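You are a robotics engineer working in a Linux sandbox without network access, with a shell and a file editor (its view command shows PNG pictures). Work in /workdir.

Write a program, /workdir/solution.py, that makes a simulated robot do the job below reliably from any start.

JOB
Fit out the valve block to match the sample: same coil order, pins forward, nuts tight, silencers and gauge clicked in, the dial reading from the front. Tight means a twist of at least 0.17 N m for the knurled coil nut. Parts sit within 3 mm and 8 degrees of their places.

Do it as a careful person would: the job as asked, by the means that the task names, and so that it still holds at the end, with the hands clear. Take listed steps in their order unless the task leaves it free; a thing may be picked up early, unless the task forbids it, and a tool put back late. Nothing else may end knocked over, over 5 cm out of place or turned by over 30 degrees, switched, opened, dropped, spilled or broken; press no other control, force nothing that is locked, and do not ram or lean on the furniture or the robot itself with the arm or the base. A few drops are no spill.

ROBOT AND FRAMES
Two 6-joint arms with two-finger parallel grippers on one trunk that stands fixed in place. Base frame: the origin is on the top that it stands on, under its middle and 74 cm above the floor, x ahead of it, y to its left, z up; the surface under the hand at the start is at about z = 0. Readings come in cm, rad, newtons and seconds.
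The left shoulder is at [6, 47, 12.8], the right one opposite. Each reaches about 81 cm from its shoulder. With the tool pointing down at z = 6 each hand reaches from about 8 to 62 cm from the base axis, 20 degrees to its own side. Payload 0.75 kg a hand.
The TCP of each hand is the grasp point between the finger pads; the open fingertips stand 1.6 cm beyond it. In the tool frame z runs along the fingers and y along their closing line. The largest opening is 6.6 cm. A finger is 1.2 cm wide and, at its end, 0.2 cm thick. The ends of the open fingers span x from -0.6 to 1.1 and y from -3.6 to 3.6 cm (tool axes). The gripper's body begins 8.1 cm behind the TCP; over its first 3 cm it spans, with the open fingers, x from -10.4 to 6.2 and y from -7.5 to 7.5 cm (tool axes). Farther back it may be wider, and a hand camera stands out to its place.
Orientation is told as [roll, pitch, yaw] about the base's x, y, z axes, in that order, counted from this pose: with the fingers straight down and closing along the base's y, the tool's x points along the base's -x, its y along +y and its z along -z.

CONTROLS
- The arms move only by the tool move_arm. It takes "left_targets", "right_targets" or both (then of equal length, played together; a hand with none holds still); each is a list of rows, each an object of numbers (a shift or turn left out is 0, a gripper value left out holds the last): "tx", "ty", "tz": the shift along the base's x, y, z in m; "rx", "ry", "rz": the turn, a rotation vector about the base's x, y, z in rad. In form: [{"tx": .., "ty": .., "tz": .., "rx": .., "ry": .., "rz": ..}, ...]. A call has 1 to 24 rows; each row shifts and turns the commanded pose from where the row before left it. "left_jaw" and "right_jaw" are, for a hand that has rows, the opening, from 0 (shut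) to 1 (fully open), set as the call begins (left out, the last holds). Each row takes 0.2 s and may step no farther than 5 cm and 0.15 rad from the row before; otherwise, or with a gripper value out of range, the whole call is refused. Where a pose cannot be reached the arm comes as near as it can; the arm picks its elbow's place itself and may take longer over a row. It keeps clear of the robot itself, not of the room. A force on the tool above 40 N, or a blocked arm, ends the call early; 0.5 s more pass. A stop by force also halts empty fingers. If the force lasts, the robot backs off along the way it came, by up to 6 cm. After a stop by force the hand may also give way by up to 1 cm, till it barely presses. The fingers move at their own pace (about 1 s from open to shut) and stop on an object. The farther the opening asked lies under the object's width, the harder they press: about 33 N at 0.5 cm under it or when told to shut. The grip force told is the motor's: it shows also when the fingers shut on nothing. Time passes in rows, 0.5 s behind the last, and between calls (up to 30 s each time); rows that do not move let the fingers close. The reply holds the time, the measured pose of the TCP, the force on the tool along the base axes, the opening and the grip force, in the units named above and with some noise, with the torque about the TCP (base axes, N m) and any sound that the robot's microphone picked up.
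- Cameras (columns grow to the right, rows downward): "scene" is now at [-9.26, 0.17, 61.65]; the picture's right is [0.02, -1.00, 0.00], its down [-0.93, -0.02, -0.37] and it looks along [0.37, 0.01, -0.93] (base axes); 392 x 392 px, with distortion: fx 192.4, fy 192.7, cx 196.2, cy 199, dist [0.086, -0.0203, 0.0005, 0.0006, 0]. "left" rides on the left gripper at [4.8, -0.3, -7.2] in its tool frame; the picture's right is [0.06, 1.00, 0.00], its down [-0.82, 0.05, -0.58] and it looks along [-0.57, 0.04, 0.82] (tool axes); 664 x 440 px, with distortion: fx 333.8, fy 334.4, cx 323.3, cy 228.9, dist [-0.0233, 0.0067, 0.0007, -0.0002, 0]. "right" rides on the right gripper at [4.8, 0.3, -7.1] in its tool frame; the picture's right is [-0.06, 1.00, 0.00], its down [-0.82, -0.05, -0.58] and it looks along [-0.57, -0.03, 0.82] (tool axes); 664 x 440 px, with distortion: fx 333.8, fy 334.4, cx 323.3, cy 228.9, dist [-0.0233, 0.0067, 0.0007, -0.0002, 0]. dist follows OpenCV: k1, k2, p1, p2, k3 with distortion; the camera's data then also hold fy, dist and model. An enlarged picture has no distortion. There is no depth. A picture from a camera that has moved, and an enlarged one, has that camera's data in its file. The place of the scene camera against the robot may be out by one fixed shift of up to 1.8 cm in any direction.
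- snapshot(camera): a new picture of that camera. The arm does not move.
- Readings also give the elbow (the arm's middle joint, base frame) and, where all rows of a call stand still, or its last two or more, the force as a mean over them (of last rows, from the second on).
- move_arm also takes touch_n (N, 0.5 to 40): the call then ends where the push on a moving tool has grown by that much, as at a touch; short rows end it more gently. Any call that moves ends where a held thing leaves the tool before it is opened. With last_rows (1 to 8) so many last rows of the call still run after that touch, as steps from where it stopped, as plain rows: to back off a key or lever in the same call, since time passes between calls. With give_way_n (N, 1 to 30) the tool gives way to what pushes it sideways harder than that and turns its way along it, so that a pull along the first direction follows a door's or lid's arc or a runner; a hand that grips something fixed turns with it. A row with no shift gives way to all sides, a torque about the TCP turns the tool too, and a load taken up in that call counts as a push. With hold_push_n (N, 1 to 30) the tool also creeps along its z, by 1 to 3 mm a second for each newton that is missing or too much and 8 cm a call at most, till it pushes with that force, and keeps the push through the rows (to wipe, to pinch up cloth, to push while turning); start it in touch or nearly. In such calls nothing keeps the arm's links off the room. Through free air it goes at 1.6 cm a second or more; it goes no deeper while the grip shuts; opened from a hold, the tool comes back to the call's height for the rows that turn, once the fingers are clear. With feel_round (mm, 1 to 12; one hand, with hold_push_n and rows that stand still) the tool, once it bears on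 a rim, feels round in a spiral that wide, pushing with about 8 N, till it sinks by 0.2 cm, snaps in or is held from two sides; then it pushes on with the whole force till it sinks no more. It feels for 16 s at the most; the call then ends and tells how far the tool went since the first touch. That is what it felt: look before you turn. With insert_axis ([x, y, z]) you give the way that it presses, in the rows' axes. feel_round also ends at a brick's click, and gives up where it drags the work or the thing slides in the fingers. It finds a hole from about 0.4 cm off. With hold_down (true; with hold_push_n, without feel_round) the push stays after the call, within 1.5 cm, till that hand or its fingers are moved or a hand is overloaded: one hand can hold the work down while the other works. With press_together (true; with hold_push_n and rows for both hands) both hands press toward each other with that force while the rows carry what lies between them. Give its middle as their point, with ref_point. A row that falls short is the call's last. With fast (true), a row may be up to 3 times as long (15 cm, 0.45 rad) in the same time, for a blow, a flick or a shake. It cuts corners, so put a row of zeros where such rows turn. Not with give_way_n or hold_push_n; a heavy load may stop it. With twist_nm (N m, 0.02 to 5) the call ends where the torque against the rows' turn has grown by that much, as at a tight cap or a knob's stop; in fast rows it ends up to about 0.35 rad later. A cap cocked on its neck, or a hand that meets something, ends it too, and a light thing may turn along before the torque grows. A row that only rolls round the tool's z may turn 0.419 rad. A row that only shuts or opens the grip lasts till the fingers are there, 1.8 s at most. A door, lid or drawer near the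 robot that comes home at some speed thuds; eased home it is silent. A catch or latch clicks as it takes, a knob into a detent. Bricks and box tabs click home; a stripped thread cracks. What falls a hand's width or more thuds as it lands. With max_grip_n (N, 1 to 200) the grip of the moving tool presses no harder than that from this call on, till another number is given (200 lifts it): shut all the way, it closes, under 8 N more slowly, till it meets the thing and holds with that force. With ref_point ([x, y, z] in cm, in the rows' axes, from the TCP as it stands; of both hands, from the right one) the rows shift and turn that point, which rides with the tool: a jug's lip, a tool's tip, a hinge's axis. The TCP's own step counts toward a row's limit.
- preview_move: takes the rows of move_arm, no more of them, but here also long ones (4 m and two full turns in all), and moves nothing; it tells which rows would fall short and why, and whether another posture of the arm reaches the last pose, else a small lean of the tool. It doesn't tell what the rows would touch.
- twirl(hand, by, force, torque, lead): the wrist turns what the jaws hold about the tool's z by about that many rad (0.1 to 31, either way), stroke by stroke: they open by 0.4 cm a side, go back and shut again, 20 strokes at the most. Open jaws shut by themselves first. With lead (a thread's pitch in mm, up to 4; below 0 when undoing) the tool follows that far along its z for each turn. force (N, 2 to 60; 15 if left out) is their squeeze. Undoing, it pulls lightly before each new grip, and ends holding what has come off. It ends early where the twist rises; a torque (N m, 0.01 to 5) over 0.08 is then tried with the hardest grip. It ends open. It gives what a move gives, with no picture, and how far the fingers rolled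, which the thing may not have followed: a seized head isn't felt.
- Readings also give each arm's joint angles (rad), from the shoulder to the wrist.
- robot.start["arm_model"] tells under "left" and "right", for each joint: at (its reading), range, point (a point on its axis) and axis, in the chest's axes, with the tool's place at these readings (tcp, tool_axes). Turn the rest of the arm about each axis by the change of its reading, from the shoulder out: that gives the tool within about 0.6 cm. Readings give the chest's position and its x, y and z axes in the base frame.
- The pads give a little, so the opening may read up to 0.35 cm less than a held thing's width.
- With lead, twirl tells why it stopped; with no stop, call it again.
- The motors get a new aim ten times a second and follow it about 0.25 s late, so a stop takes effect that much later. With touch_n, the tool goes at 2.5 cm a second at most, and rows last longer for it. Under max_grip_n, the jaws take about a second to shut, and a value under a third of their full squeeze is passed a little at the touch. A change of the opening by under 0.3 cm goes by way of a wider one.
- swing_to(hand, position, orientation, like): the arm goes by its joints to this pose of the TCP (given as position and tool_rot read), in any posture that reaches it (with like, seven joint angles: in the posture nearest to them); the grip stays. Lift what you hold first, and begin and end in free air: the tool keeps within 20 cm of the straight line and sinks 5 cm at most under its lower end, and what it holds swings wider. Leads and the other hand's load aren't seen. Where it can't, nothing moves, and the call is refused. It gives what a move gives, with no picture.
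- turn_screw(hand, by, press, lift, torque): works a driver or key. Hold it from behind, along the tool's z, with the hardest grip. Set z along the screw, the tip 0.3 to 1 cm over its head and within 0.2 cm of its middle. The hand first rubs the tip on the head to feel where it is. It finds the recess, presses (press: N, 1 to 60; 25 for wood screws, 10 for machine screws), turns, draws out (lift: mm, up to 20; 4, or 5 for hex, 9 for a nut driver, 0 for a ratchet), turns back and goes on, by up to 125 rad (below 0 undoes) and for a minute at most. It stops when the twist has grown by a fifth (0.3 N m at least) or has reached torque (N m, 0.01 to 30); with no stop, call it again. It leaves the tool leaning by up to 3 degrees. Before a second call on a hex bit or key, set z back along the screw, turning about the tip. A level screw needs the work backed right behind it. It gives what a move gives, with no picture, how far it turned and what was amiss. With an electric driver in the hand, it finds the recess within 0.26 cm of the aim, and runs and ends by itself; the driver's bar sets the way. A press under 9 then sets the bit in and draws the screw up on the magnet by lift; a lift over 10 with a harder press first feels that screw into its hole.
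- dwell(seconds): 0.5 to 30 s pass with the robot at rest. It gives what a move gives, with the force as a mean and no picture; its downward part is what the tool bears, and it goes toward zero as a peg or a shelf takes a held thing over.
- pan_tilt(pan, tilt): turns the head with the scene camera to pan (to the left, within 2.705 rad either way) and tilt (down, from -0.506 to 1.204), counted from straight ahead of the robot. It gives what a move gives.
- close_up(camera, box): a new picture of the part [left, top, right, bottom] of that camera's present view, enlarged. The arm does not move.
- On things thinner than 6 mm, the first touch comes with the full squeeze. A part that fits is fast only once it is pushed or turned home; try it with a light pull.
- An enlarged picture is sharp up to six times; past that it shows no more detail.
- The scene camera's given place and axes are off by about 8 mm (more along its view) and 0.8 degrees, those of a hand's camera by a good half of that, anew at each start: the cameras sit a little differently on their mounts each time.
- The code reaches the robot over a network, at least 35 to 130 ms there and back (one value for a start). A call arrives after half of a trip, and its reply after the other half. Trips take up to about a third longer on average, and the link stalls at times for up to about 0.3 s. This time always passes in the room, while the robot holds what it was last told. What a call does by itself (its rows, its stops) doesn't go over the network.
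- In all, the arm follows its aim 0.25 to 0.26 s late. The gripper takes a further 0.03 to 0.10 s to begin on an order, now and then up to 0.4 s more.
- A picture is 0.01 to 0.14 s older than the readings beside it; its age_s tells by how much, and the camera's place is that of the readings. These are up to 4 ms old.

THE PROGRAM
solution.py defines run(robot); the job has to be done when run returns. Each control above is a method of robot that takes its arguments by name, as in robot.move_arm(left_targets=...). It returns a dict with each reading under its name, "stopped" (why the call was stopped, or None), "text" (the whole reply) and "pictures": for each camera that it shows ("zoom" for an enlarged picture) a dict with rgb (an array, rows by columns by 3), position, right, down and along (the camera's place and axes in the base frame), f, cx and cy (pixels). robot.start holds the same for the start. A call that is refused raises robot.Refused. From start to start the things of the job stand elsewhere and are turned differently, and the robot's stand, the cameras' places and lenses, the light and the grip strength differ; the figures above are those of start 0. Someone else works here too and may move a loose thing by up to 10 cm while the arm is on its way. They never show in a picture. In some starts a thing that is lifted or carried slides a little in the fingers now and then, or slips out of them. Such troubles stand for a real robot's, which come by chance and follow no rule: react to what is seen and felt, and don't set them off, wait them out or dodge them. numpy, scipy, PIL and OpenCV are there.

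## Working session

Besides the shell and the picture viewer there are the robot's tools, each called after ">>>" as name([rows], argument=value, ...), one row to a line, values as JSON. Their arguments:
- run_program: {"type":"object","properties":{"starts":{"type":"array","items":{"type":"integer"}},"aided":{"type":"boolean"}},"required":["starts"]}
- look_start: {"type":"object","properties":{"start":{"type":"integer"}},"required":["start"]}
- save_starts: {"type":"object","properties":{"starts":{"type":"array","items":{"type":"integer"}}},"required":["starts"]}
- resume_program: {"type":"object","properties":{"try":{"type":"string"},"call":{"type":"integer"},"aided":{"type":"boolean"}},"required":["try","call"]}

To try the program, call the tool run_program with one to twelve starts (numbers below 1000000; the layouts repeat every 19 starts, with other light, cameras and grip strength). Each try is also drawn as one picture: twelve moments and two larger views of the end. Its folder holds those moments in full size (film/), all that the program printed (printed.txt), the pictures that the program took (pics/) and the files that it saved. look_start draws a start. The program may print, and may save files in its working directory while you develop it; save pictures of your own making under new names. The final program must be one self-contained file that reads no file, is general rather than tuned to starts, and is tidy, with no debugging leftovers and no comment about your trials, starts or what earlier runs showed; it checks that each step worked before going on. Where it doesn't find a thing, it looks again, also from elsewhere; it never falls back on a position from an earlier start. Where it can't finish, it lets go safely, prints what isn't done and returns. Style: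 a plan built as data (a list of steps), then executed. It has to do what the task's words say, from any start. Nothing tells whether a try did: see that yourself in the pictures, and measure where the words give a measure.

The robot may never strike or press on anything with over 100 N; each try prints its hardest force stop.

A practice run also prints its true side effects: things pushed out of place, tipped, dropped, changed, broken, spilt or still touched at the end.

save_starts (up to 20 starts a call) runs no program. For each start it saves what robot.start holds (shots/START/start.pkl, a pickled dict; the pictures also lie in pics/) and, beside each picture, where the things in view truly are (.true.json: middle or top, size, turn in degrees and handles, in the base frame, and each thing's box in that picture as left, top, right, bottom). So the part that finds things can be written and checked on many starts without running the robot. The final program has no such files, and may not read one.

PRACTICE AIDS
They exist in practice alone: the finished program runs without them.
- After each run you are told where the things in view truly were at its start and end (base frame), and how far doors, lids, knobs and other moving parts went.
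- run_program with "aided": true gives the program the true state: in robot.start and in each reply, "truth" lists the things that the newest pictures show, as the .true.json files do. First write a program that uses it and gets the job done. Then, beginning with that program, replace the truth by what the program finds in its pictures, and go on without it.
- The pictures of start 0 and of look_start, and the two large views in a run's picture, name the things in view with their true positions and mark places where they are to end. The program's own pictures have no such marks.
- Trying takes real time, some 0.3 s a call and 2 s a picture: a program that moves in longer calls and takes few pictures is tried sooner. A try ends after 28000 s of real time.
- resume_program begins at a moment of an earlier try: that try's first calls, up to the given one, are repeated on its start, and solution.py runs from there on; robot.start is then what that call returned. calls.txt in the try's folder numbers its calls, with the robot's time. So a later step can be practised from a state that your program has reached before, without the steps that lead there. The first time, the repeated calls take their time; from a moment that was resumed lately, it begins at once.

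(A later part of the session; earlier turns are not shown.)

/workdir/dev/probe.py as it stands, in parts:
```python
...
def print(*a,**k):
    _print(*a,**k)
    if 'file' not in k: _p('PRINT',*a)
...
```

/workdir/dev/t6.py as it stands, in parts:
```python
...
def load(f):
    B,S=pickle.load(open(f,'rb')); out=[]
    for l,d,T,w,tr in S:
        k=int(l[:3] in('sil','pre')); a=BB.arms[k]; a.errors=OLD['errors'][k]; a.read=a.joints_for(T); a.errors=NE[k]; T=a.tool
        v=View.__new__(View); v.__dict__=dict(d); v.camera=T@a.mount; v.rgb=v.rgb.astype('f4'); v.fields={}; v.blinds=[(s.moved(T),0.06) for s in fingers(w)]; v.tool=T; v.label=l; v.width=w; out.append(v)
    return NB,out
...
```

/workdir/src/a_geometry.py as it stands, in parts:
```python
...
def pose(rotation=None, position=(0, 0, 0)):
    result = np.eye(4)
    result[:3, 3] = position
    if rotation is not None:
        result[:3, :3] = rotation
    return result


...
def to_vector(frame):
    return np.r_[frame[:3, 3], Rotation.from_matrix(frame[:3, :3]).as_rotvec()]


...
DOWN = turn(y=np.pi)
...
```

```bash
cd /workdir; cat > dev/tr.sh <<'E'
#!/bin/bash
# tr.sh RUN 'from pattern' 'to pattern' : compact trace
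awk "/$2/{f=1} f&&/$3/{exit} f" runs/$1/trace.txt | grep -v -E "sight \(|  score|roll |survey|inspect \(|TEXT.*heard" | sed -E 's/; the commanded pose.*//; s/\(the readings.*//; s/  +/ /g' | cut -c1-${4:-170}
E
chmod +x dev/tr.sh; grep -l "left the tool" runs/*/trace.txt | while read f; do echo $f; grep -B3 "TEXT.*left the tool" $f | cut -c1-110 | grep -v score; done 2>/dev/null | tail -30; dev/tr.sh 021_start15 'perform .right coil' 'perform .middle nut'; dev/tr.sh 021_start15 'perform .right nut' 'perform .left sil' | head -30
```

```text
runs/013_start0/trace.txt
244     stroke F [ 0.4 -3.5 -4. ] tw 0.0 w 2.26
249     stroke F [-1.1  3.1 -0.2] tw 0.02 w 2.3
255     stroke F [ 2.4 -1.6 -0.4] tw 0.13 w 2.03
262    TEXT move_arm ['stopped in row 12 (left hand): the held thing left the tool; the commanded pose is now 
runs/016_start3/trace.txt
633     load like 0.44 swung 0.48 held [ -0.07 -0. -1.85 0.39 0.86 113.02] change [ 0.01 0.01 -0.01 -0.27 0.14
633     aim [ 0. 0.03 -0. 0.06 0.04 -0.02]
638       push to z 10.44 off [-0.03 -0.09 0.61] F [-0.5 -0.3 15.4] w 2.24
639    TEXT move_arm ['stopped in row 5 (left hand): the held thing left the tool; the commanded pose is now t
runs/019_start3/trace.txt
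95   sight (coil, [ 9.06 26.39 0.8 -0.11 -1.18 -20.37]) -> [ 9.02 26.41 0.8 -0.06 -0.91 -20.5 ]
99    TEXT move_arm ['stopped in row 1 (left hand): the held thing left the tool; the commanded pose is now th
--
135   sight (coil, [ 9.23 26.45 0.77 -0.17 -0.37 -22.11]) -> [ 9.22 26.46 0.8 -0.26 -0.32 -22.11]
139    TEXT move_arm ['stopped in row 7 (left hand): the held thing left the tool; the commanded pose is now t
runs/021_start15/trace.txt
877     load nut like 0.71 swung 0.73 held [ -0.03 -0. -2.14 -22.25 0.64 178.54] change [ 0.03 0. -0.03 0.23 0
877     aim [-0.02 0.02 -0.05 0.05 0.12 -0.07]
887    TEXT move_arm ['stopped in row 3 (left hand): the held thing left the tool; the commanded pose is now t
308 perform (right coil on) cpu 204
311 identify coil 1 False 0.95 [25.45 24.95 1.02 0.24 -0.29 30.54] up [0.01 0. 1. ]
312 next_move ([25.45 24.95 1.02 0.24 -0.29 30.54]) -> (left, w3.28, [ -0.14 0.64 3.95 -11.25 11.25 89.5 ], [33.46 -8.42 5.2 0. 0. 0.04], 0)
324 PRINT right coil on: a pose is out of reach
324 recover () cpu 209
327 load coil like 0.81 swung 0.81 held [ 0.39 -0.13 -3.97 11.34 -11.4 -89.54] change [-0.02 0.01 -0.02 0.12 -0.12 -0.22]
327 aim [0. 0. 0. 0. 0. 0.]
329 push to z 4.78 off [ 0.04 -0.06 0.13] F [-0.8 0.1 6.2] w 3.22
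339 identify coil 1 False 0.30 [ 33.01 -8.82 4.64 -0.04 0.11 -179.59] up [ 0. -0. 1.]
342 identify coil 2 True 0.12 [ 34.08 -9.65 10.07 3.48 -12.07 1.76] up [-0.21 0.06 -0.98]
359 identify coil 2 True 0.94 [25.48 24.85 0.92 0.16 0.01 30.64] up [0. 0. 1.]
360 next_move ([25.48 24.85 0.92 0.16 0.01 30.64]) -> (left, w3.28, [ -0.14 0.64 3.95 -11.25 11.25 89.5 ], [33.46 -8.42 5.2 0. 0. 0.04], 0)
372 PRINT right coil on: a pose is out of reach
372 recover () cpu 238
375 load coil like 0.79 swung 0.79 held [ 0.41 -0.13 -3.85 11.52 -11.33 -89.53] change [ 0.01 0.01 -0.01 -0.15 -0.2 0.3 ]
375 aim [0. 0. 0. 0. 0. 0.]
377 push to z 4.66 off [ 0.09 -0.07 0.1 ] F [ 0.9 -0.4 7.6] w 3.22
390 identify coil 2 True 0.18 [ 34.1 -9.48 9.68 -9.95 0.77 178.89] up [ 0.11 0.01 -0.99]
407 identify coil 2 True 0.92 [25.61 24.76 0.89 0.6 0.04 30.96] up [0. 0.01 1. ]
408 next_move ([25.61 24.76 0.89 0.6 0.04 30.96]) -> (left, w2.20, [-0. 0. 2.25 0. -0. 0. ], [ 27.06 -0.12 2.4 0. 0. -89.96], 1)
422 load coil like 0.91 swung 0.91 held [-0.03 0.02 -2.2 0.1 0.13 0.1 ] change [ 0.01 0.02 -0.01 0.01 0.21 -0.18]
422 aim [ 0. -0. 0.03 -0.09 -0.04 0.02]
424 push to z 4.52 off [-0.01 -0.04 0.09] F [ 0.5 -3.7 10.2] w 2.11
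435 identify coil 2 True 0.94 [ 27.02 -0.16 2.46 0.01 -0.03 -89.98] up [0. 0. 1.]
437 next_move ([ 27.02 -0.16 2.46 0.01 -0.03 -89.98]) -> (right, w2.20, [ 0. 0. 2.25 0. 0. 180.01], [33.46 -8.42 5.2 0. 0. 0.04], 0)
452 load coil like 0.91 swung 0.92 held [ -0. -0.01 -2.25 0.19 -0.07 -179.66] change [ 0.03 -0.02 -0.05 0.1 0.14 -0.17]
452 aim [-0. 0.03 -0.08 0.08 -0.01 0.01]
454 push to z 10.78 off [-0.02 0.01 -0.16] F [0.5 0.8 2.5] w 2.11
455 push to z 7.28 off [0.01 0. 0.17] F [-0.4 0.4 9. ] w 2.11
459 confirm 0.73 [ 0.08 0.02 0.1 0.07 -0.11 0.09]
618 perform (right nut tight) cpu 321
627 identify nut 2 True 0.79 [24.19 12.58 0.87 -0.54 0.31 0. ] up [-0.01 -0.01 1. ]
628 next_move ([24.19 12.58 0.87 -0.54 0.31 0. ]) -> (left, w2.35, [ -0.04 0.1 2.27 -8.44 -12.63 -67.14], [33.46 -8.42 8.2 0. 0. 0.04], 0)
639 PRINT right nut tight: a pose is out of reach
639 recover () cpu 330
642 load nut like 0.71 swung 0.73 held [-0.49 0.02 -2.21 8.93 12.73 67.08] change [-0. 0.01 -0. -0.22 0.07 0.06]
642 aim [0. 0. 0. 0. 0. 0.]
644 push to z 3.01 off [-0.01 -0.02 0.11] F [0.1 1.2 5.3] w 2.29
656 identify nut 2 True 0.36 [ 32.72 -6.23 5.16 -26.48 1.66 -0.39] up [-0.03 -0.45 0.89]
673 identify nut 2 True 0.79 [24.2 12.57 0.89 -0.4 0.13 -0. ] up [-0. -0.01 1. ]
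674 next_move ([24.2 12.57 0.89 -0.4 0.13 -0. ]) -> (left, w2.35, [ -0.1 -0.04 2.27 2.81 -14.14 22.38], [ 33.46 -8.42 8.2 0. 0. -89.96], 0)
686 PRINT right nut tight: a pose is out of reach
686 recover () cpu 363
689 load nut like 0.71 swung 0.71 held [ -0.41 0.01 -2.21 -2.55 14.16 -22.27] change [-0.03 0.01 0.02 -0.16 0.04 0.04]
689 aim [0. 0. 0. 0. 0. 0.]
691 push to z 2.98 off [ 0.02 -0.04 0.08] F [-1.2 -0.9 6.7] w 2.29
703 identify nut 2 True 0.50 [ 34.02 -8.44 6.74 73.41 74.61 -65.38] up [-0.99 0. -0.12]
720 identify nut 2 True 0.81 [24.2 12.55 0.94 -0.37 0.2 -0.01] up [-0. -0.01 1. ]
721 next_move ([24.2 12.55 0.94 -0.37 0.2 -0.01]) -> (left, w2.35, [ 0.1 -0. 2.27 22.44 -0. 178.61], [ 33.46 -8.42 8.2 0. 0. 112.55], 0)
733 PRINT right nut tight: a pose is out of reach
733 recover () cpu 391
736 load nut like 0.77 swung 0.77 held [ -0.39 -0. -2.35 -22. -1.06 -178.66] change [-0. 0. -0.02 0.22 -0.03 -0.05]
736 aim [0. 0. 0. 0. 0. 0.]
738 push to z 3.10 off [ 0.01 -0.07 0.12] F [0.1 0.2 8.8] w 2.3
751 identify nut 2 True 0.43 [ 33.64 -9.29 7.76 73.61 74.01 -66.01] up [-0.99 0. -0.11]
768 identify nut 2 True 0.80 [24.22 12.44 0.93 -0.13 0.04 -0.02] up [-0. -0. 1.]
769 next_move ([24.22 12.44 0.93 -0.13 0.04 -0.02]) -> (left, w2.35, [ 0. -0.1 2.27 11.25 -11.25 89.5 ], [ 33.46 -8.42 8.2 -0. -0. -157.47], 0)
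781 PRINT right nut tight: a pose is out of reach
781 recover () cpu 417
784 load nut like 0.81 swung 0.81 held [ -0.45 0.02 -2.17 -10.56 11.14 -89.72] change [-0.04 0.01 0.04 -0.21 -0.23 0.05]
```

```bash
cd /workdir; dev/tr.sh 021_start0 'perform .right nut' 'perform .left sil' | head -30; echo; dev/tr.sh 021_start4 'perform .middle nut' 'perform .left sil' | head -50
```

```text
445 perform (right nut tight) cpu 132
454 identify nut 2 True 0.70 [ 14.19 2.42 1.53 -113.91 25.12 113.2 ] up [-1. 0. -0.01]
455 next_move ([ 14.19 2.42 1.53 -113.91 25.12 113.2 ]) -> (left, w2.35, [ -1.4 0. 0.59 126.89 -0. 127.69], [ 22.78 -0.15 3.55 -127.04 0.55 127.04], 2)
472 load nut like 0.80 swung 0.80 held [ 0.61 -0.01 -1.39 -127.51 -0.34 126.82] change [-0.01 -0.01 0.04 0. 0.01 -0.09]
472 aim [-0.01 -0.01 0.04 0.11 -0.15 -0.02]
474 push to z 4.88 off [-0.03 -0.02 0.07] F [ 0.9 -0.8 7.2] w 2.22
485 identify nut 2 True 0.76 [ 22.72 -0.15 3.55 -128.18 0.18 126.23] up [-1. 0. -0.02]
486 next_move ([ 22.72 -0.15 3.55 -128.18 0.18 126.23]) -> (left, w2.35, [ -0.93 0. 1.93 -0. -50.78 -0. ], [ 21.87 -6.35 2.4 0. 0. -45.5 ], 1)
489 TEXT move_arm ["left hand out of reach, approached as far as the arm can: row 9 (row 9: the arm would meet the robot's body; short by 0.9 cm and 0.0 rad)"]
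489 PRINT right nut tight: the left arm was stopped: out of reach
489 recover () cpu 152
512 identify nut 2 True 0.70 [ 22.74 -0.18 3.58 -126.9 0.77 126.98] up [-1. -0. 0.]
513 next_move ([ 22.74 -0.18 3.58 -126.9 0.77 126.98]) -> (left, w2.35, [ -1. 0. 1.86 -0. -55.02 0. ], [21.87 -6.35 2.4 0. 0. -0.5 ], 1)
529 load nut like 0.66 swung 0.69 held [-0.8 -0.01 -2.19 0.26 56.29 -0.17] change [-0.06 -0.01 0.19 -0.19 0.94 0.27]
529 aim [ 0. -0.04 0.02 -0.3 -0.42 -0.04]
531 push to z 4.19 off [0.14 0.05 0.04] F [-1.2 -2.5 4.3] w 2.22
533 TEXT move_arm ["left hand out of reach, approached as far as the arm can: row 4 (row 4: the arm would meet the robot's body; short by 0.6 cm and 0.0 rad)"]
533 PRINT right nut tight: the left arm was stopped: out of reach
533 recover () cpu 186
536 TEXT move_arm ["left hand out of reach, approached as far as the arm can: row 3 (row 3: the arm would meet the robot's body; short by 0.7 cm and 0.0 rad)"]
536 recover TROUBLE the left arm was stopped: out of reach
536 PRINT right nut tight: the left arm was stopped: out of reach
536 recover () cpu 186
539 TEXT move_arm ["left hand out of reach, approached as far as the arm can: row 3 (row 3: the arm would meet the robot's body; short by 0.8 cm and 0.0 rad)"]
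539 recover TROUBLE the left arm was stopped: out of reach
539 PRINT right nut tight: the left arm was stopped: out of reach
539 recover () cpu 186
542 TEXT move_arm ["left hand out of reach, approached as far as the arm can: row 3 (row 3: the arm would meet the robot's body; short by 0.8 cm and 0.0 rad)"]
542 recover TROUBLE the left arm was stopped: out of reach
542 PRINT right nut tight: the left arm was stopped: out of reach

319 perform (middle nut tight) cpu 91
323 identify nut 1 False 0.78 [17.39 26.06 0.84 -0.02 -0.16 0. ] up [ 0. -0. 1.]
324 next_move ([17.39 26.06 0.84 -0.02 -0.16 0. ]) -> (left, w2.35, [ -0. 0. 1.9 -0. -0. -67.5], [33.61 1.79 8.2 0. 0. 66.86], 0)
340 PRINT DROP middle nut tight [33.6 1.87 14.42]
341 PRINT middle nut tight: induced drop
341 recover () cpu 94
346 identify nut 1 False 0.52 [35.67 4.61 2.25 0.01 -0.16 -0. ] up [0. 0. 1.]
349 identify nut 2 True 0.69 [ 35.56 3.62 3.56 -69.58 70.01 68.67] up [-1. -0. -0.01]
349 next_move TROUBLE neither hand can take the nut to its place
349 PRINT middle nut tight: neither hand can take the nut to its place
349 recover () cpu 99
368 identify nut 2 True 0.80 [15.12 21.39 0.78 0.16 -0.11 0.05] up [0. 0. 1.]
369 next_move ([15.12 21.39 0.78 0.16 -0.11 0.05]) -> (left, w2.35, [ -0. 0. 1.9 -0. -0. -67.5], [33.61 1.79 8.2 0. 0. 66.86], 0)
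384 load nut like 0.68 swung 0.69 held [ 0.02 -0. -1.83 0.38 0.2 67.4 ] change [-0.01 0. -0. -0.23 0.13 0. ]
384 aim [ 0.01 0.02 -0.01 -0.02 0.03 -0.07]
386 push to z 10.42 off [-0.05 -0.04 0.34] F [ 3.3 -3.8 13.2] w 2.22
390 confirm 0.78 [-0.04 0. 0.8 -0.03 0.49 -0. ]
436 TEXT move_arm ['stopped in row 17 (left hand): the torque grew by the amount asked
459 TEXT move_arm ['stopped in row 2 (left hand): the torque grew by the amount asked
472 confirm 0.74 [-0.03 -0.04 0.08 -0.53 0.2 -0. ]
472 perform (right nut tight) cpu 125
478 identify nut 2 True 0.67 [ 35.59 3.6 3.52 -69.68 69.34 69.37] up [-1. 0. -0.]
478 next_move TROUBLE neither hand can take the nut to its place
478 PRINT right nut tight: neither hand can take the nut to its place
478 recover () cpu 131
497 identify nut 2 True 0.65 [ 35.59 3.67 3.64 -69.3 69.62 68.96] up [-1. 0. -0.]
497 next_move TROUBLE neither hand can take the nut to its place
497 PRINT right nut tight: neither hand can take the nut to its place
497 recover () cpu 158
516 identify nut 2 True 0.63 [ 35.59 3.62 3.63 -69.33 69.62 68.97] up [-1. -0. -0.01]
516 next_move TROUBLE neither hand can take the nut to its place
516 PRINT right nut tight: neither hand can take the nut to its place
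516 recover () cpu 184
535 identify nut 2 True 0.66 [ 35.58 3.65 3.7 -69.39 69.92 68.7 ] up [-1. 0. -0.01]
535 next_move TROUBLE neither hand can take the nut to its place
535 PRINT right nut tight: neither hand can take the nut to its place
535 recover () cpu 208
554 identify nut 2 True 0.64 [ 35.58 3.62 3.48 -69.6 68.91 69.77] up [-1. 0. 0.]
554 next_move TROUBLE neither hand can take the nut to its place
554 PRINT right nut tight: neither hand can take the nut to its place
554 recover () cpu 235
573 identify nut 2 True 0.63 [ 35.59 3.65 3.53 -69.5 69.31 69.34] up [-1. 0. -0.]
573 next_move TROUBLE neither hand can take the nut to its place
573 PRINT right nut tight: neither hand can take the nut to its place
573 recover () cpu 260
```

```bash
cd /workdir; dev/tr.sh 021_start15 'perform .left coil' 'perform .middle coil' 150; echo; dev/tr.sh 021_start18 'perform .left coil' 'perform .middle coil' 150
```

```text
77 perform (left coil on) cpu 44
80 identify coil 1 False 0.92 [27.78 20.26 0.95 0.19 -0.25 34.49] up [0.01 0. 1. ]
81 next_move ([27.78 20.26 0.95 0.19 -0.25 34.49]) -> (left, w2.20, [-0. 0. 2.25 0. -0. 0. ], [33.46 1.98 5.2 0. 0. 0.04], 0)
97 PRINT DROP left coil on [32.59 7.45 15.59]
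98 PRINT left coil on: induced drop
98 recover () cpu 48
103 identify coil 1 False 0.24 [33.11 2.22 3.89 0.06 -0.09 -0.9 ] up [0. 0. 1.]
106 identify coil 2 True 0.06 [ 34.06 2.78 9.09 -14.61 5.63 3.77] up [ 0.11 -0.25 -0.96]
123 identify coil 2 True 0.81 [ 39.85 15.81 1.18 11.07 121.4 121.41] up [-0.01 1. 0. ]
124 next_move ([ 39.85 15.81 1.18 11.07 121.4 121.41]) -> (left, w3.00, [-0.26 1.4 1.5 90.01 0.33 0.33], [25.57 -1.13 3.5 49.14 93.65 93.36], 3)
140 load coil like 0.93 swung 0.93 held [ -0.27 -1.49 -1.55 -0.62 126.83 127.16] change [ 0.04 0.01 -0.02 -0. 0.03 0.06]
140 aim [ 0.02 0.02 0.02 -0.06 -0.02 0.03]
142 push to z 4.97 off [-0.02 -0.04 0.09] F [ 2.1 -4.9 9.6] w 2.98
152 identify coil 2 True 0.84 [25.6 -1.15 3.45 49.69 93.37 93.77] up [0. 1. 0.]
153 next_move ([25.6 -1.15 3.45 49.69 93.37 93.77]) -> (right, w3.00, [-1. 1.01 1.5 86.98 27.26 27.26], [ 27.06 -1.92 3.89 -69.32 69.27 69.32], 2)
156 PRINT left coil on: something is in the way to the coil
156 recover () cpu 89
176 identify coil 2 True 0.76 [27.74 -7.06 3.37 47.52 93.64 89.08] up [-0.07 1. -0.01]
177 next_move ([27.74 -7.06 3.37 47.52 93.64 89.08]) -> (right, w3.00, [ 0.15 1.41 1.5 -4.35 125.26 -125.26], [25.3 0.28 3.61 72.79 62.42 56.56], 3)
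194 TEXT move_arm ['stopped in row 3 (right hand): the force on the tool passed its limit at 40 N 
194 PRINT left coil on: the right arm was stopped: stopped in row 3 (right hand): the force on the tool passed its limit at 40 N 
194 recover () cpu 112
216 identify coil 2 True 0.75 [27.77 -7.06 3.35 47.09 93.18 89.48] up [-0.07 1. -0. ]
216 next_move TROUBLE neither hand can take the coil to its place
216 PRINT left coil on: neither hand can take the coil to its place
216 recover () cpu 134
236 identify coil 2 True 0.76 [27.76 -7.12 3.46 46.79 93.34 88.87] up [-0.08 1. -0. ]
237 next_move ([27.76 -7.12 3.46 46.79 93.34 88.87]) -> (right, w3.00, [-0.36 1.38 1.5 89.95 3.61 3.61], [ 28.02 -1.64 3.6 36.45 -109.59 -111.65], 3)
241 PRINT left coil on: something is in the way to the coil
241 recover () cpu 156
261 identify coil 2 True 0.76 [27.81 -7.13 3.47 46.19 92.83 89.09] up [-0.09 1. 0.01]
261 next_move TROUBLE neither hand can take the coil to its place
261 PRINT left coil on: neither hand can take the coil to its place
261 recover () cpu 179

89 perform (left coil on) cpu 47
92 identify coil 1 False 0.94 [22.17 26.96 0.86 0.09 -0.12 27.81] up [0. 0. 1.]
93 next_move ([22.17 26.96 0.86 0.09 -0.12 27.81]) -> (left, w2.20, [-0. 0. 2.25 0. -0. 0. ], [18.57 2.28 5.2 0. 0. 0.14], 0)
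106 PRINT DROP left coil on [20.07 4.91 14.86]
107 PRINT left coil on: induced drop
107 recover () cpu 51
112 identify coil 1 False 0.22 [18.39 3.2 6.23 -0.32 0.11 0.19] up [-0. -0.01 1. ]
115 identify coil 2 True 0.18 [18.06 2.23 5.62 3.65 -5.9 -0.13] up [0.1 0.06 0.99]
131 identify coil 2 True 0.78 [ 19.73 8.31 0.97 -88.25 15.12 -16.46] up [ 0.01 -1. 0.02]
132 next_move ([ 19.73 8.31 0.97 -88.25 15.12 -16.46]) -> (left, w3.00, [ -0.62 -1. 1.5 41.21 101.33 101.33], [ 12.18 -1.63 3.89 -69.39 69.22 69.39], 
147 load coil like 0.67 swung 0.67 held [ -0.22 -1.51 -1.17 -85.19 34.54 34.59] change [-0. -0.01 -0.01 -0.1 -0.15 -0.06]
147 aim [0. 0. 0. 0. 0. 0.]
148 TEXT move_arm ['stopped in row 7 (left hand): the force on the tool passed its limit at 48 N 
148 PRINT left coil on: the left arm was stopped: stopped in row 7 (left hand): the force on the tool passed its limit at 48 N 
148 recover () cpu 77
153 load coil like 0.85 swung 0.85 held [ -0.2 -1.5 -1.2 -85.26 34.54 34.76] change [-0.02 0. 0.03 0.04 0.1 -0.14]
153 aim [0. 0. 0. 0. 0. 0.]
155 push to z 1.95 off [ 0.03 -0.31 0.12] F [-0.7 5.2 3.1] w 2.99
176 identify coil 2 True 0.80 [ 19.73 8.03 1.05 -88.51 15.96 -16.75] up [ 0.01 -1. 0.01]
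177 next_move ([ 19.73 8.03 1.05 -88.51 15.96 -16.75]) -> (left, w3.00, [ -1.09 -0.92 1.5 -86.06 31.06 -31.06], [ 12.18 -1.63 3.89 -69.39 69.22 69.39]
193 load coil like 0.80 swung 0.79 held [ -0.26 1.49 -1.52 36.99 104.46 -104.64] change [ 0.03 -0.01 0.11 0.24 0.76 0.02]
193 aim [0. 0. 0. 0. 0. 0.]
194 TEXT move_arm ['stopped in row 7 (left hand): the force on the tool passed its limit at 40 N 
194 PRINT left coil on: the left arm was stopped: stopped in row 7 (left hand): the force on the tool passed its limit at 40 N 
194 recover () cpu 106
200 load coil like 0.87 swung 0.92 held [ -0.27 1.5 -1.54 35.98 105.45 -105.19] change [ 0.01 0.01 0.02 -0.21 1.22 -0.1 ]
200 aim [0. 0. 0. 0. 0. 0.]
202 push to z 2.06 off [ 0.02 -0.09 0.11] F [-1.1 -1.2 2.9] w 2.96
224 identify coil 2 True 0.80 [ 19.82 7.9 0.98 -88.5 15.43 -17.04] up [ 0.02 -1. 0.01]
225 next_move ([ 19.82 7.9 0.98 -88.5 15.43 -17.04]) -> (left, w3.00, [ -0.79 -1.18 1.5 41.05 101.47 101.47], [ 12.18 -1.63 3.89 -69.39 69.22 69.39], 
240 load coil like 0.72 swung 0.73 held [ -0.06 -1.5 -1.68 -85.24 34.11 34.3 ] change [-0.12 0. 0.27 -0.14 -0.27 -0.16]
240 aim [0. 0. 0. 0. 0. 0.]
242 TEXT move_arm ['stopped in row 9 (left hand): the force on the tool passed its limit at 45 N 
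242 PRINT left coil on: the left arm was stopped: stopped in row 9 (left hand): the force on the tool passed its limit at 45 N 
242 recover () cpu 130
247 load coil like 0.87 swung 0.90 held [ -0.04 -1.5 -1.69 -85.17 33.45 33.59] change [-0.02 -0. 0. -0.22 -0.86 0.13]
247 aim [0. 0. 0. 0. 0. 0.]
249 push to z 2.24 off [ 0.13 -0.08 0.08] F [0.3 7.4 4.4] w 2.96
270 identify coil 2 True 0.79 [ 19.92 7.84 1.07 -88.72 16.12 -17.17] up [ 0.01 -1. 0. ]
271 next_move ([ 19.92 7.84 1.07 -88.72 16.12 -17.17]) -> (left, w3.00, [ -1.08 -0.92 1.5 -86.1 30.9 -30.9 ], [ 12.18 -1.63 3.89 -69.39 69.22 69.39], 
287 load coil like 0.80 swung 0.80 held [ -0.4 1.49 -1.34 37.29 104.39 -104.23] change [ 0.02 -0.01 0. -0.05 -0.08 0.08]
287 aim [-0.01 0.01 0.01 0.14 0.07 -0.19]
288 TEXT move_arm ['stopped in row 8 (left hand): the force on the tool passed its limit at 44 N 
288 PRINT left coil on: the left arm was stopped: stopped in row 8 (left hand): the force on the tool passed its limit at 44 N 
288 recover () cpu 155
294 load coil like 0.90 swung 0.88 held [ -0.4 1.5 -1.34 37.12 104.47 -104.33] change [ 0.01 0.01 -0. 0.02 0.16 -0.03]
294 aim [0. 0. 0. 0. 0. 0.]
296 push to z 1.79 off [ 0.07 -0.07 0.08] F [-1.3 2.8 6.5] w 2.96
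318 identify coil 2 True 0.72 [ 20.02 7.78 0.92 -88.09 16.74 -16.83] up [-0. -1. 0.01]
319 next_move ([ 20.02 7.78 0.92 -88.09 16.74 -16.83]) -> (left, w3.00, [-1.01 -1.01 1.5 49.08 94.1 94.1 ], [ 12.18 -1.63 3.89 -69.39 69.22 69.39], 2)
336 load coil like 0.79 swung 0.79 held [ -0.17 -1.5 -1.4 -82.39 42.22 43.16] change [-0.03 0. 0.02 -0.54 -0.38 -0.54]
336 aim [0. 0. 0. 0. 0. 0.]
338 push to z 4.82 off [-0.29 -0.1 0.3 ] F [-1.8 2.8 5.5] w 2.99
339 push to z 4.52 off [-0.41 -0.13 0.37] F [-1.5 -3.5 9.3] w 2.99
349 identify coil 2 True 0.85 [ 11.74 -1.73 3.91 -69.02 68.95 69.44] up [-1. -0. 0.01]
354 next_move ([ 11.74 -1.73 3.91 -69.02 68.95 69.44]) -> (left, w2.20, [ -1. 0. 2.81 0. -54.65 0. ], [ 12.18 0.17 2.4 0. 0. -89.87], 1)
375 load coil like 0.56 swung 0.65 held [-1.78 0.04 -2.27 0.89 55.6 1.09] change [ 0.19 0.06 -0.27 -1.3 1.01 -0.03]
375 aim [-0. -0.03 -0. 0.03 0.19 0.02]
377 push to z 5.04 off [ 0.15 -0.06 0.25] F [-0.6 0.7 5.4] w 2.08
378 push to z 4.74 off [ 0.13 -0.19 0.54] F [-0.2 2.5 8. ] w 2.08
390 identify coil 2 True 0.89 [ 12.28 -0.58 2.34 0.12 -0.87 -90.74] up [0.01 0.01 1. ]
391 next_move ([ 12.28 -0.58 2.34 0.12 -0.87 -90.74]) -> (left, w2.20, [-0. 0. 2.25 0. -0. 0. ], [18.57 2.28 5.2 0. 0. 0.14], 0)
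395 PRINT left coil on: the coil is no longer where it was
395 recover () cpu 198
```

```bash
cd /workdir; cat dev/shots.py; ls runs/021_start18 runs/021_start18/film; ls runs/021_start18/pics | head -8; sed -n 97,100p runs/019_start3/calls.txt | cut -c1-200;  sed -n 137,140p runs/019_start3/calls.txt | cut -c1-200
```

```text
import sys; sys.path.insert(0,'dev')
from lib import *; from replay import Replay; from mont import mont
R=Replay('runs/'+sys.argv[1]); out=sys.argv[2]; cols=int(sys.argv[3]); sc=float(sys.argv[4]); ims=[];lab=[]
for a in sys.argv[5:]:
    n=int(a)
    while n not in R.files: n-=1
    ims.append(cv2.imread(R.files[n])); lab.append(n)
mont(ims,cols,out,sc,lab)
runs/021_start18:
calls.txt
film
film.png
log.pkl
pics
printed.txt
solution.py
trace.txt

runs/021_start18/film:
00_0s.png
01_73s.png
02_133s.png
03_289s.png
04_575s.png
05_877s.png
06_1081s.png
07_1483s.png
08_2029s.png
09_2642s.png
10_2930s.png
11_3273s.png
000_left.json
000_left.png
000_right.json
000_right.png
000_scene.json
000_scene.png
007_scene.json
007_scene.png
97 161.6 s move_arm
98 163.6 s move_arm
99 164.4 s move_arm
100 166.6 s move_arm
137 230.5 s move_arm
138 232.5 s move_arm
139 234.6 s move_arm
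140 236.8 s move_arm
```

```bash
cd /workdir; cat dev/replay.py; cat > dev/stops.py <<'E'
import sys,pickle; sys.path.insert(0,'dev')
from lib import *
for run in sys.argv[1:]:
    L=pickle.load(open(f'runs/{run}/log.pkl','rb')); st=L['state']; B=st['block']
    print(run,'block',to_vector(B)[[0,1,5]],'sample',np.vstack(st['sample']).min(0),np.vstack(st['sample']).max(0))
    for i,(n,k,r) in enumerate(L['log']):
        if r.get('stopped') and 'force' in r['stopped']:
            s='left' if 'left' in r['stopped'] else 'right'
            T=pose(Rotation.from_euler('xyz',r[s+'_tool_rot']).as_matrix(),r[s+'_position'])@DOWN
            print(i+1,s,'tcp',T[:3,3],'z',T[:3,2].round(2),'x',T[:3,0].round(2),'F',r[s+'_wrist_force'],'M',r[s+'_wrist_torque'],'elbow',r[s+'_elbow'],'w',r[s+'_gripper_width'])
E
python dev/stops.py 021_start18 021_start15 021_start16 021_start4; python dev/shots.py 021_start18 v/a.png 3 0.6 145 147 193 240 287 336
```

```text
import pickle,glob,cv2,os
class Diverged(BaseException): pass
class Replay:
    class Refused(Exception): pass
    def __init__(s,folder):
        d=pickle.load(open(folder+'/log.pkl','rb')); s.folder=folder; s.start=d['start']; s.log=d['log']; s.k=0; s.truth=s.start.get('truth')
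        for c,p in s.start['pictures'].items(): p['rgb']=cv2.imread(f'{folder}/pics/000_{c}.png')[...,::-1].copy()
        files=sorted((f for f in glob.glob(folder+'/pics/*.png') if '/000_' not in f),key=lambda f:int(os.path.basename(f).split('_')[0]))
        s.files=dict(zip([i+1 for i,l in enumerate(s.log) if l[2].get('pictures')],files))
    def at(s,n):
        r=dict(s.log[n-1][2])
        if r.get('pictures'): r['pictures']={c:dict(p,rgb=cv2.imread(s.files[n])[...,::-1].copy()) for c,p in r['pictures'].items()}
        return r
    def __getattr__(s,name):
        def call(**k):
            if s.k>=len(s.log) or s.log[s.k][0]!=name: raise Diverged(s.k,name)
            s.k+=1; r=s.at(s.k); s.truth=r.get('truth') or s.truth
            return r
        return call
021_start18 block [11.983 -2.932  0.002] sample [30.692 13.96  -0.5  ] [44.29  34.205 15.22 ]
148 left tcp [13.16 -0.44  8.65] z [-0.75 -0.05 -0.67] x [-0.66 -0.02  0.75] F [-0.4, 0.3, 1.3] M [-0.08, -0.23, 0.06] elbow [16.0, 25.91, 32.51] w 2.99
194 left tcp [13.48 -0.18  9.38] z [-0.8  -0.05 -0.6 ] x [ 0.6   0.02 -0.8 ] F [-0.7, 0.4, 1.5] M [-0.03, -0.03, -0.06] elbow [16.81, 25.78, 32.01] w 2.96
242 left tcp [13.45 -0.33  8.72] z [-0.74 -0.05 -0.67] x [-0.67 -0.02  0.74] F [0.4, -1.2, 0.3] M [0.02, -0.06, -0.01] elbow [16.1, 25.99, 32.62] w 2.96
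288 left tcp [13.48 -0.08  9.32] z [-0.79 -0.04 -0.61] x [ 0.61  0.02 -0.8 ] F [-0.2, -1.6, 0.9] M [0.01, -0.03, -0.04] elbow [16.72, 25.69, 32.0] w 2.96
1134 right tcp [12.92 -2.94  8.69] z [-0.71 -0.21 -0.68] x [-0.65 -0.18  0.74] F [-0.5, -1.6, 2.4] M [0.1, -0.34, -0.13] elbow [15.69, -24.81, 31.49] w 3.85
1286 right tcp [12.21 -3.03  8.6 ] z [-0.71 -0.27 -0.66] x [-0.63 -0.2   0.75] F [-1.0, -2.9, -0.8] M [0.08, -0.17, -0.05] elbow [15.4, -24.11, 30.8] w 3.85
021_start15 block [26.861 -3.221  0.001] sample [45.454 13.734 -0.766] [59.34  33.869 14.839]
194 right tcp [28.72 -5.73  5.55] z [-0.03  0.06 -1.  ] x [ 0.54 -0.84 -0.06] F [-2.3, -4.1, 3.5] M [0.23, -0.28, -0.02] elbow [15.4, -30.8, 37.0] w 3.61
021_start16 block [17.845  2.859  3.139] sample [-15.378 -33.739  -1.05 ] [ -1.517 -13.324  14.916]
236 left tcp [16.7   0.39  5.42] z [ 0.44 -0.43 -0.79] x [ 0.53 -0.58  0.62] F [0.1, 2.7, 0.2] M [0.06, -0.03, 0.12] elbow [6.7, 32.51, 39.71] w 3.12
239 left tcp [16.78  0.64  5.39] z [ 0.43 -0.43 -0.79] x [ 0.56 -0.56  0.61] F [-0.7, 0.6, 0.3] M [0.14, -0.03, 0.09] elbow [6.79, 32.69, 39.81] w 3.16
242 left tcp [16.96  1.01  5.52] z [ 0.43 -0.42 -0.8 ] x [ 0.59 -0.54  0.6 ] F [-0.6, 4.3, 0.7] M [0.11, -0.04, 0.14] elbow [6.91, 32.99, 40.0] w 3.12
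245 left tcp [17.17  1.64  5.81] z [ 0.43 -0.41 -0.81] x [ 0.63 -0.5   0.59] F [-1.1, 4.5, 2.3] M [0.15, -0.02, 0.1] elbow [6.89, 33.5, 40.2] w 3.54
720 left tcp [18.13  1.92  8.82] z [ 0.06 -0.05 -1.  ] x [0.72 0.69 0.01] F [-0.7, 2.1, 1.7] M [-0.17, 0.06, -0.01] elbow [10.1, 30.61, 38.31] w 3.86
827 right tcp [17.85  3.85  7.1 ] z [-0.81  0.11 -0.58] x [ 0.57 -0.1  -0.82] F [1.7, 2.2, 2.0] M [-0.12, 0.0, 0.05] elbow [19.6, -23.29, 26.59] w 3.88
911 left tcp [18.34  2.77  6.3 ] z [-0.81 -0.01 -0.59] x [ 0.59 -0.09 -0.81] F [-0.2, -0.3, 2.3] M [-0.13, -0.13, 0.1] elbow [19.61, 25.9, 30.2] w 3.86
021_start4 block [27.009  1.868 -0.011] sample [45.764 18.864 -0.521] [59.429 38.926 14.972]
1020 right tcp [28.48 -2.76  8.84] z [-0.53  0.57 -0.63] x [ 0.44 -0.45 -0.78] F [-2.1, -0.2, -0.6] M [0.0, -0.13, -0.11] elbow [20.4, -32.69, 35.72] w 2.3
1132 right tcp [26.81  2.54  4.1 ] z [ 0.    0.04 -1.  ] x [-0.74 -0.67 -0.03] F [-0.2, -1.0, -1.0] M [0.18, -0.1, 0.04] elbow [15.4, -24.88, 31.78] w 4.33
```

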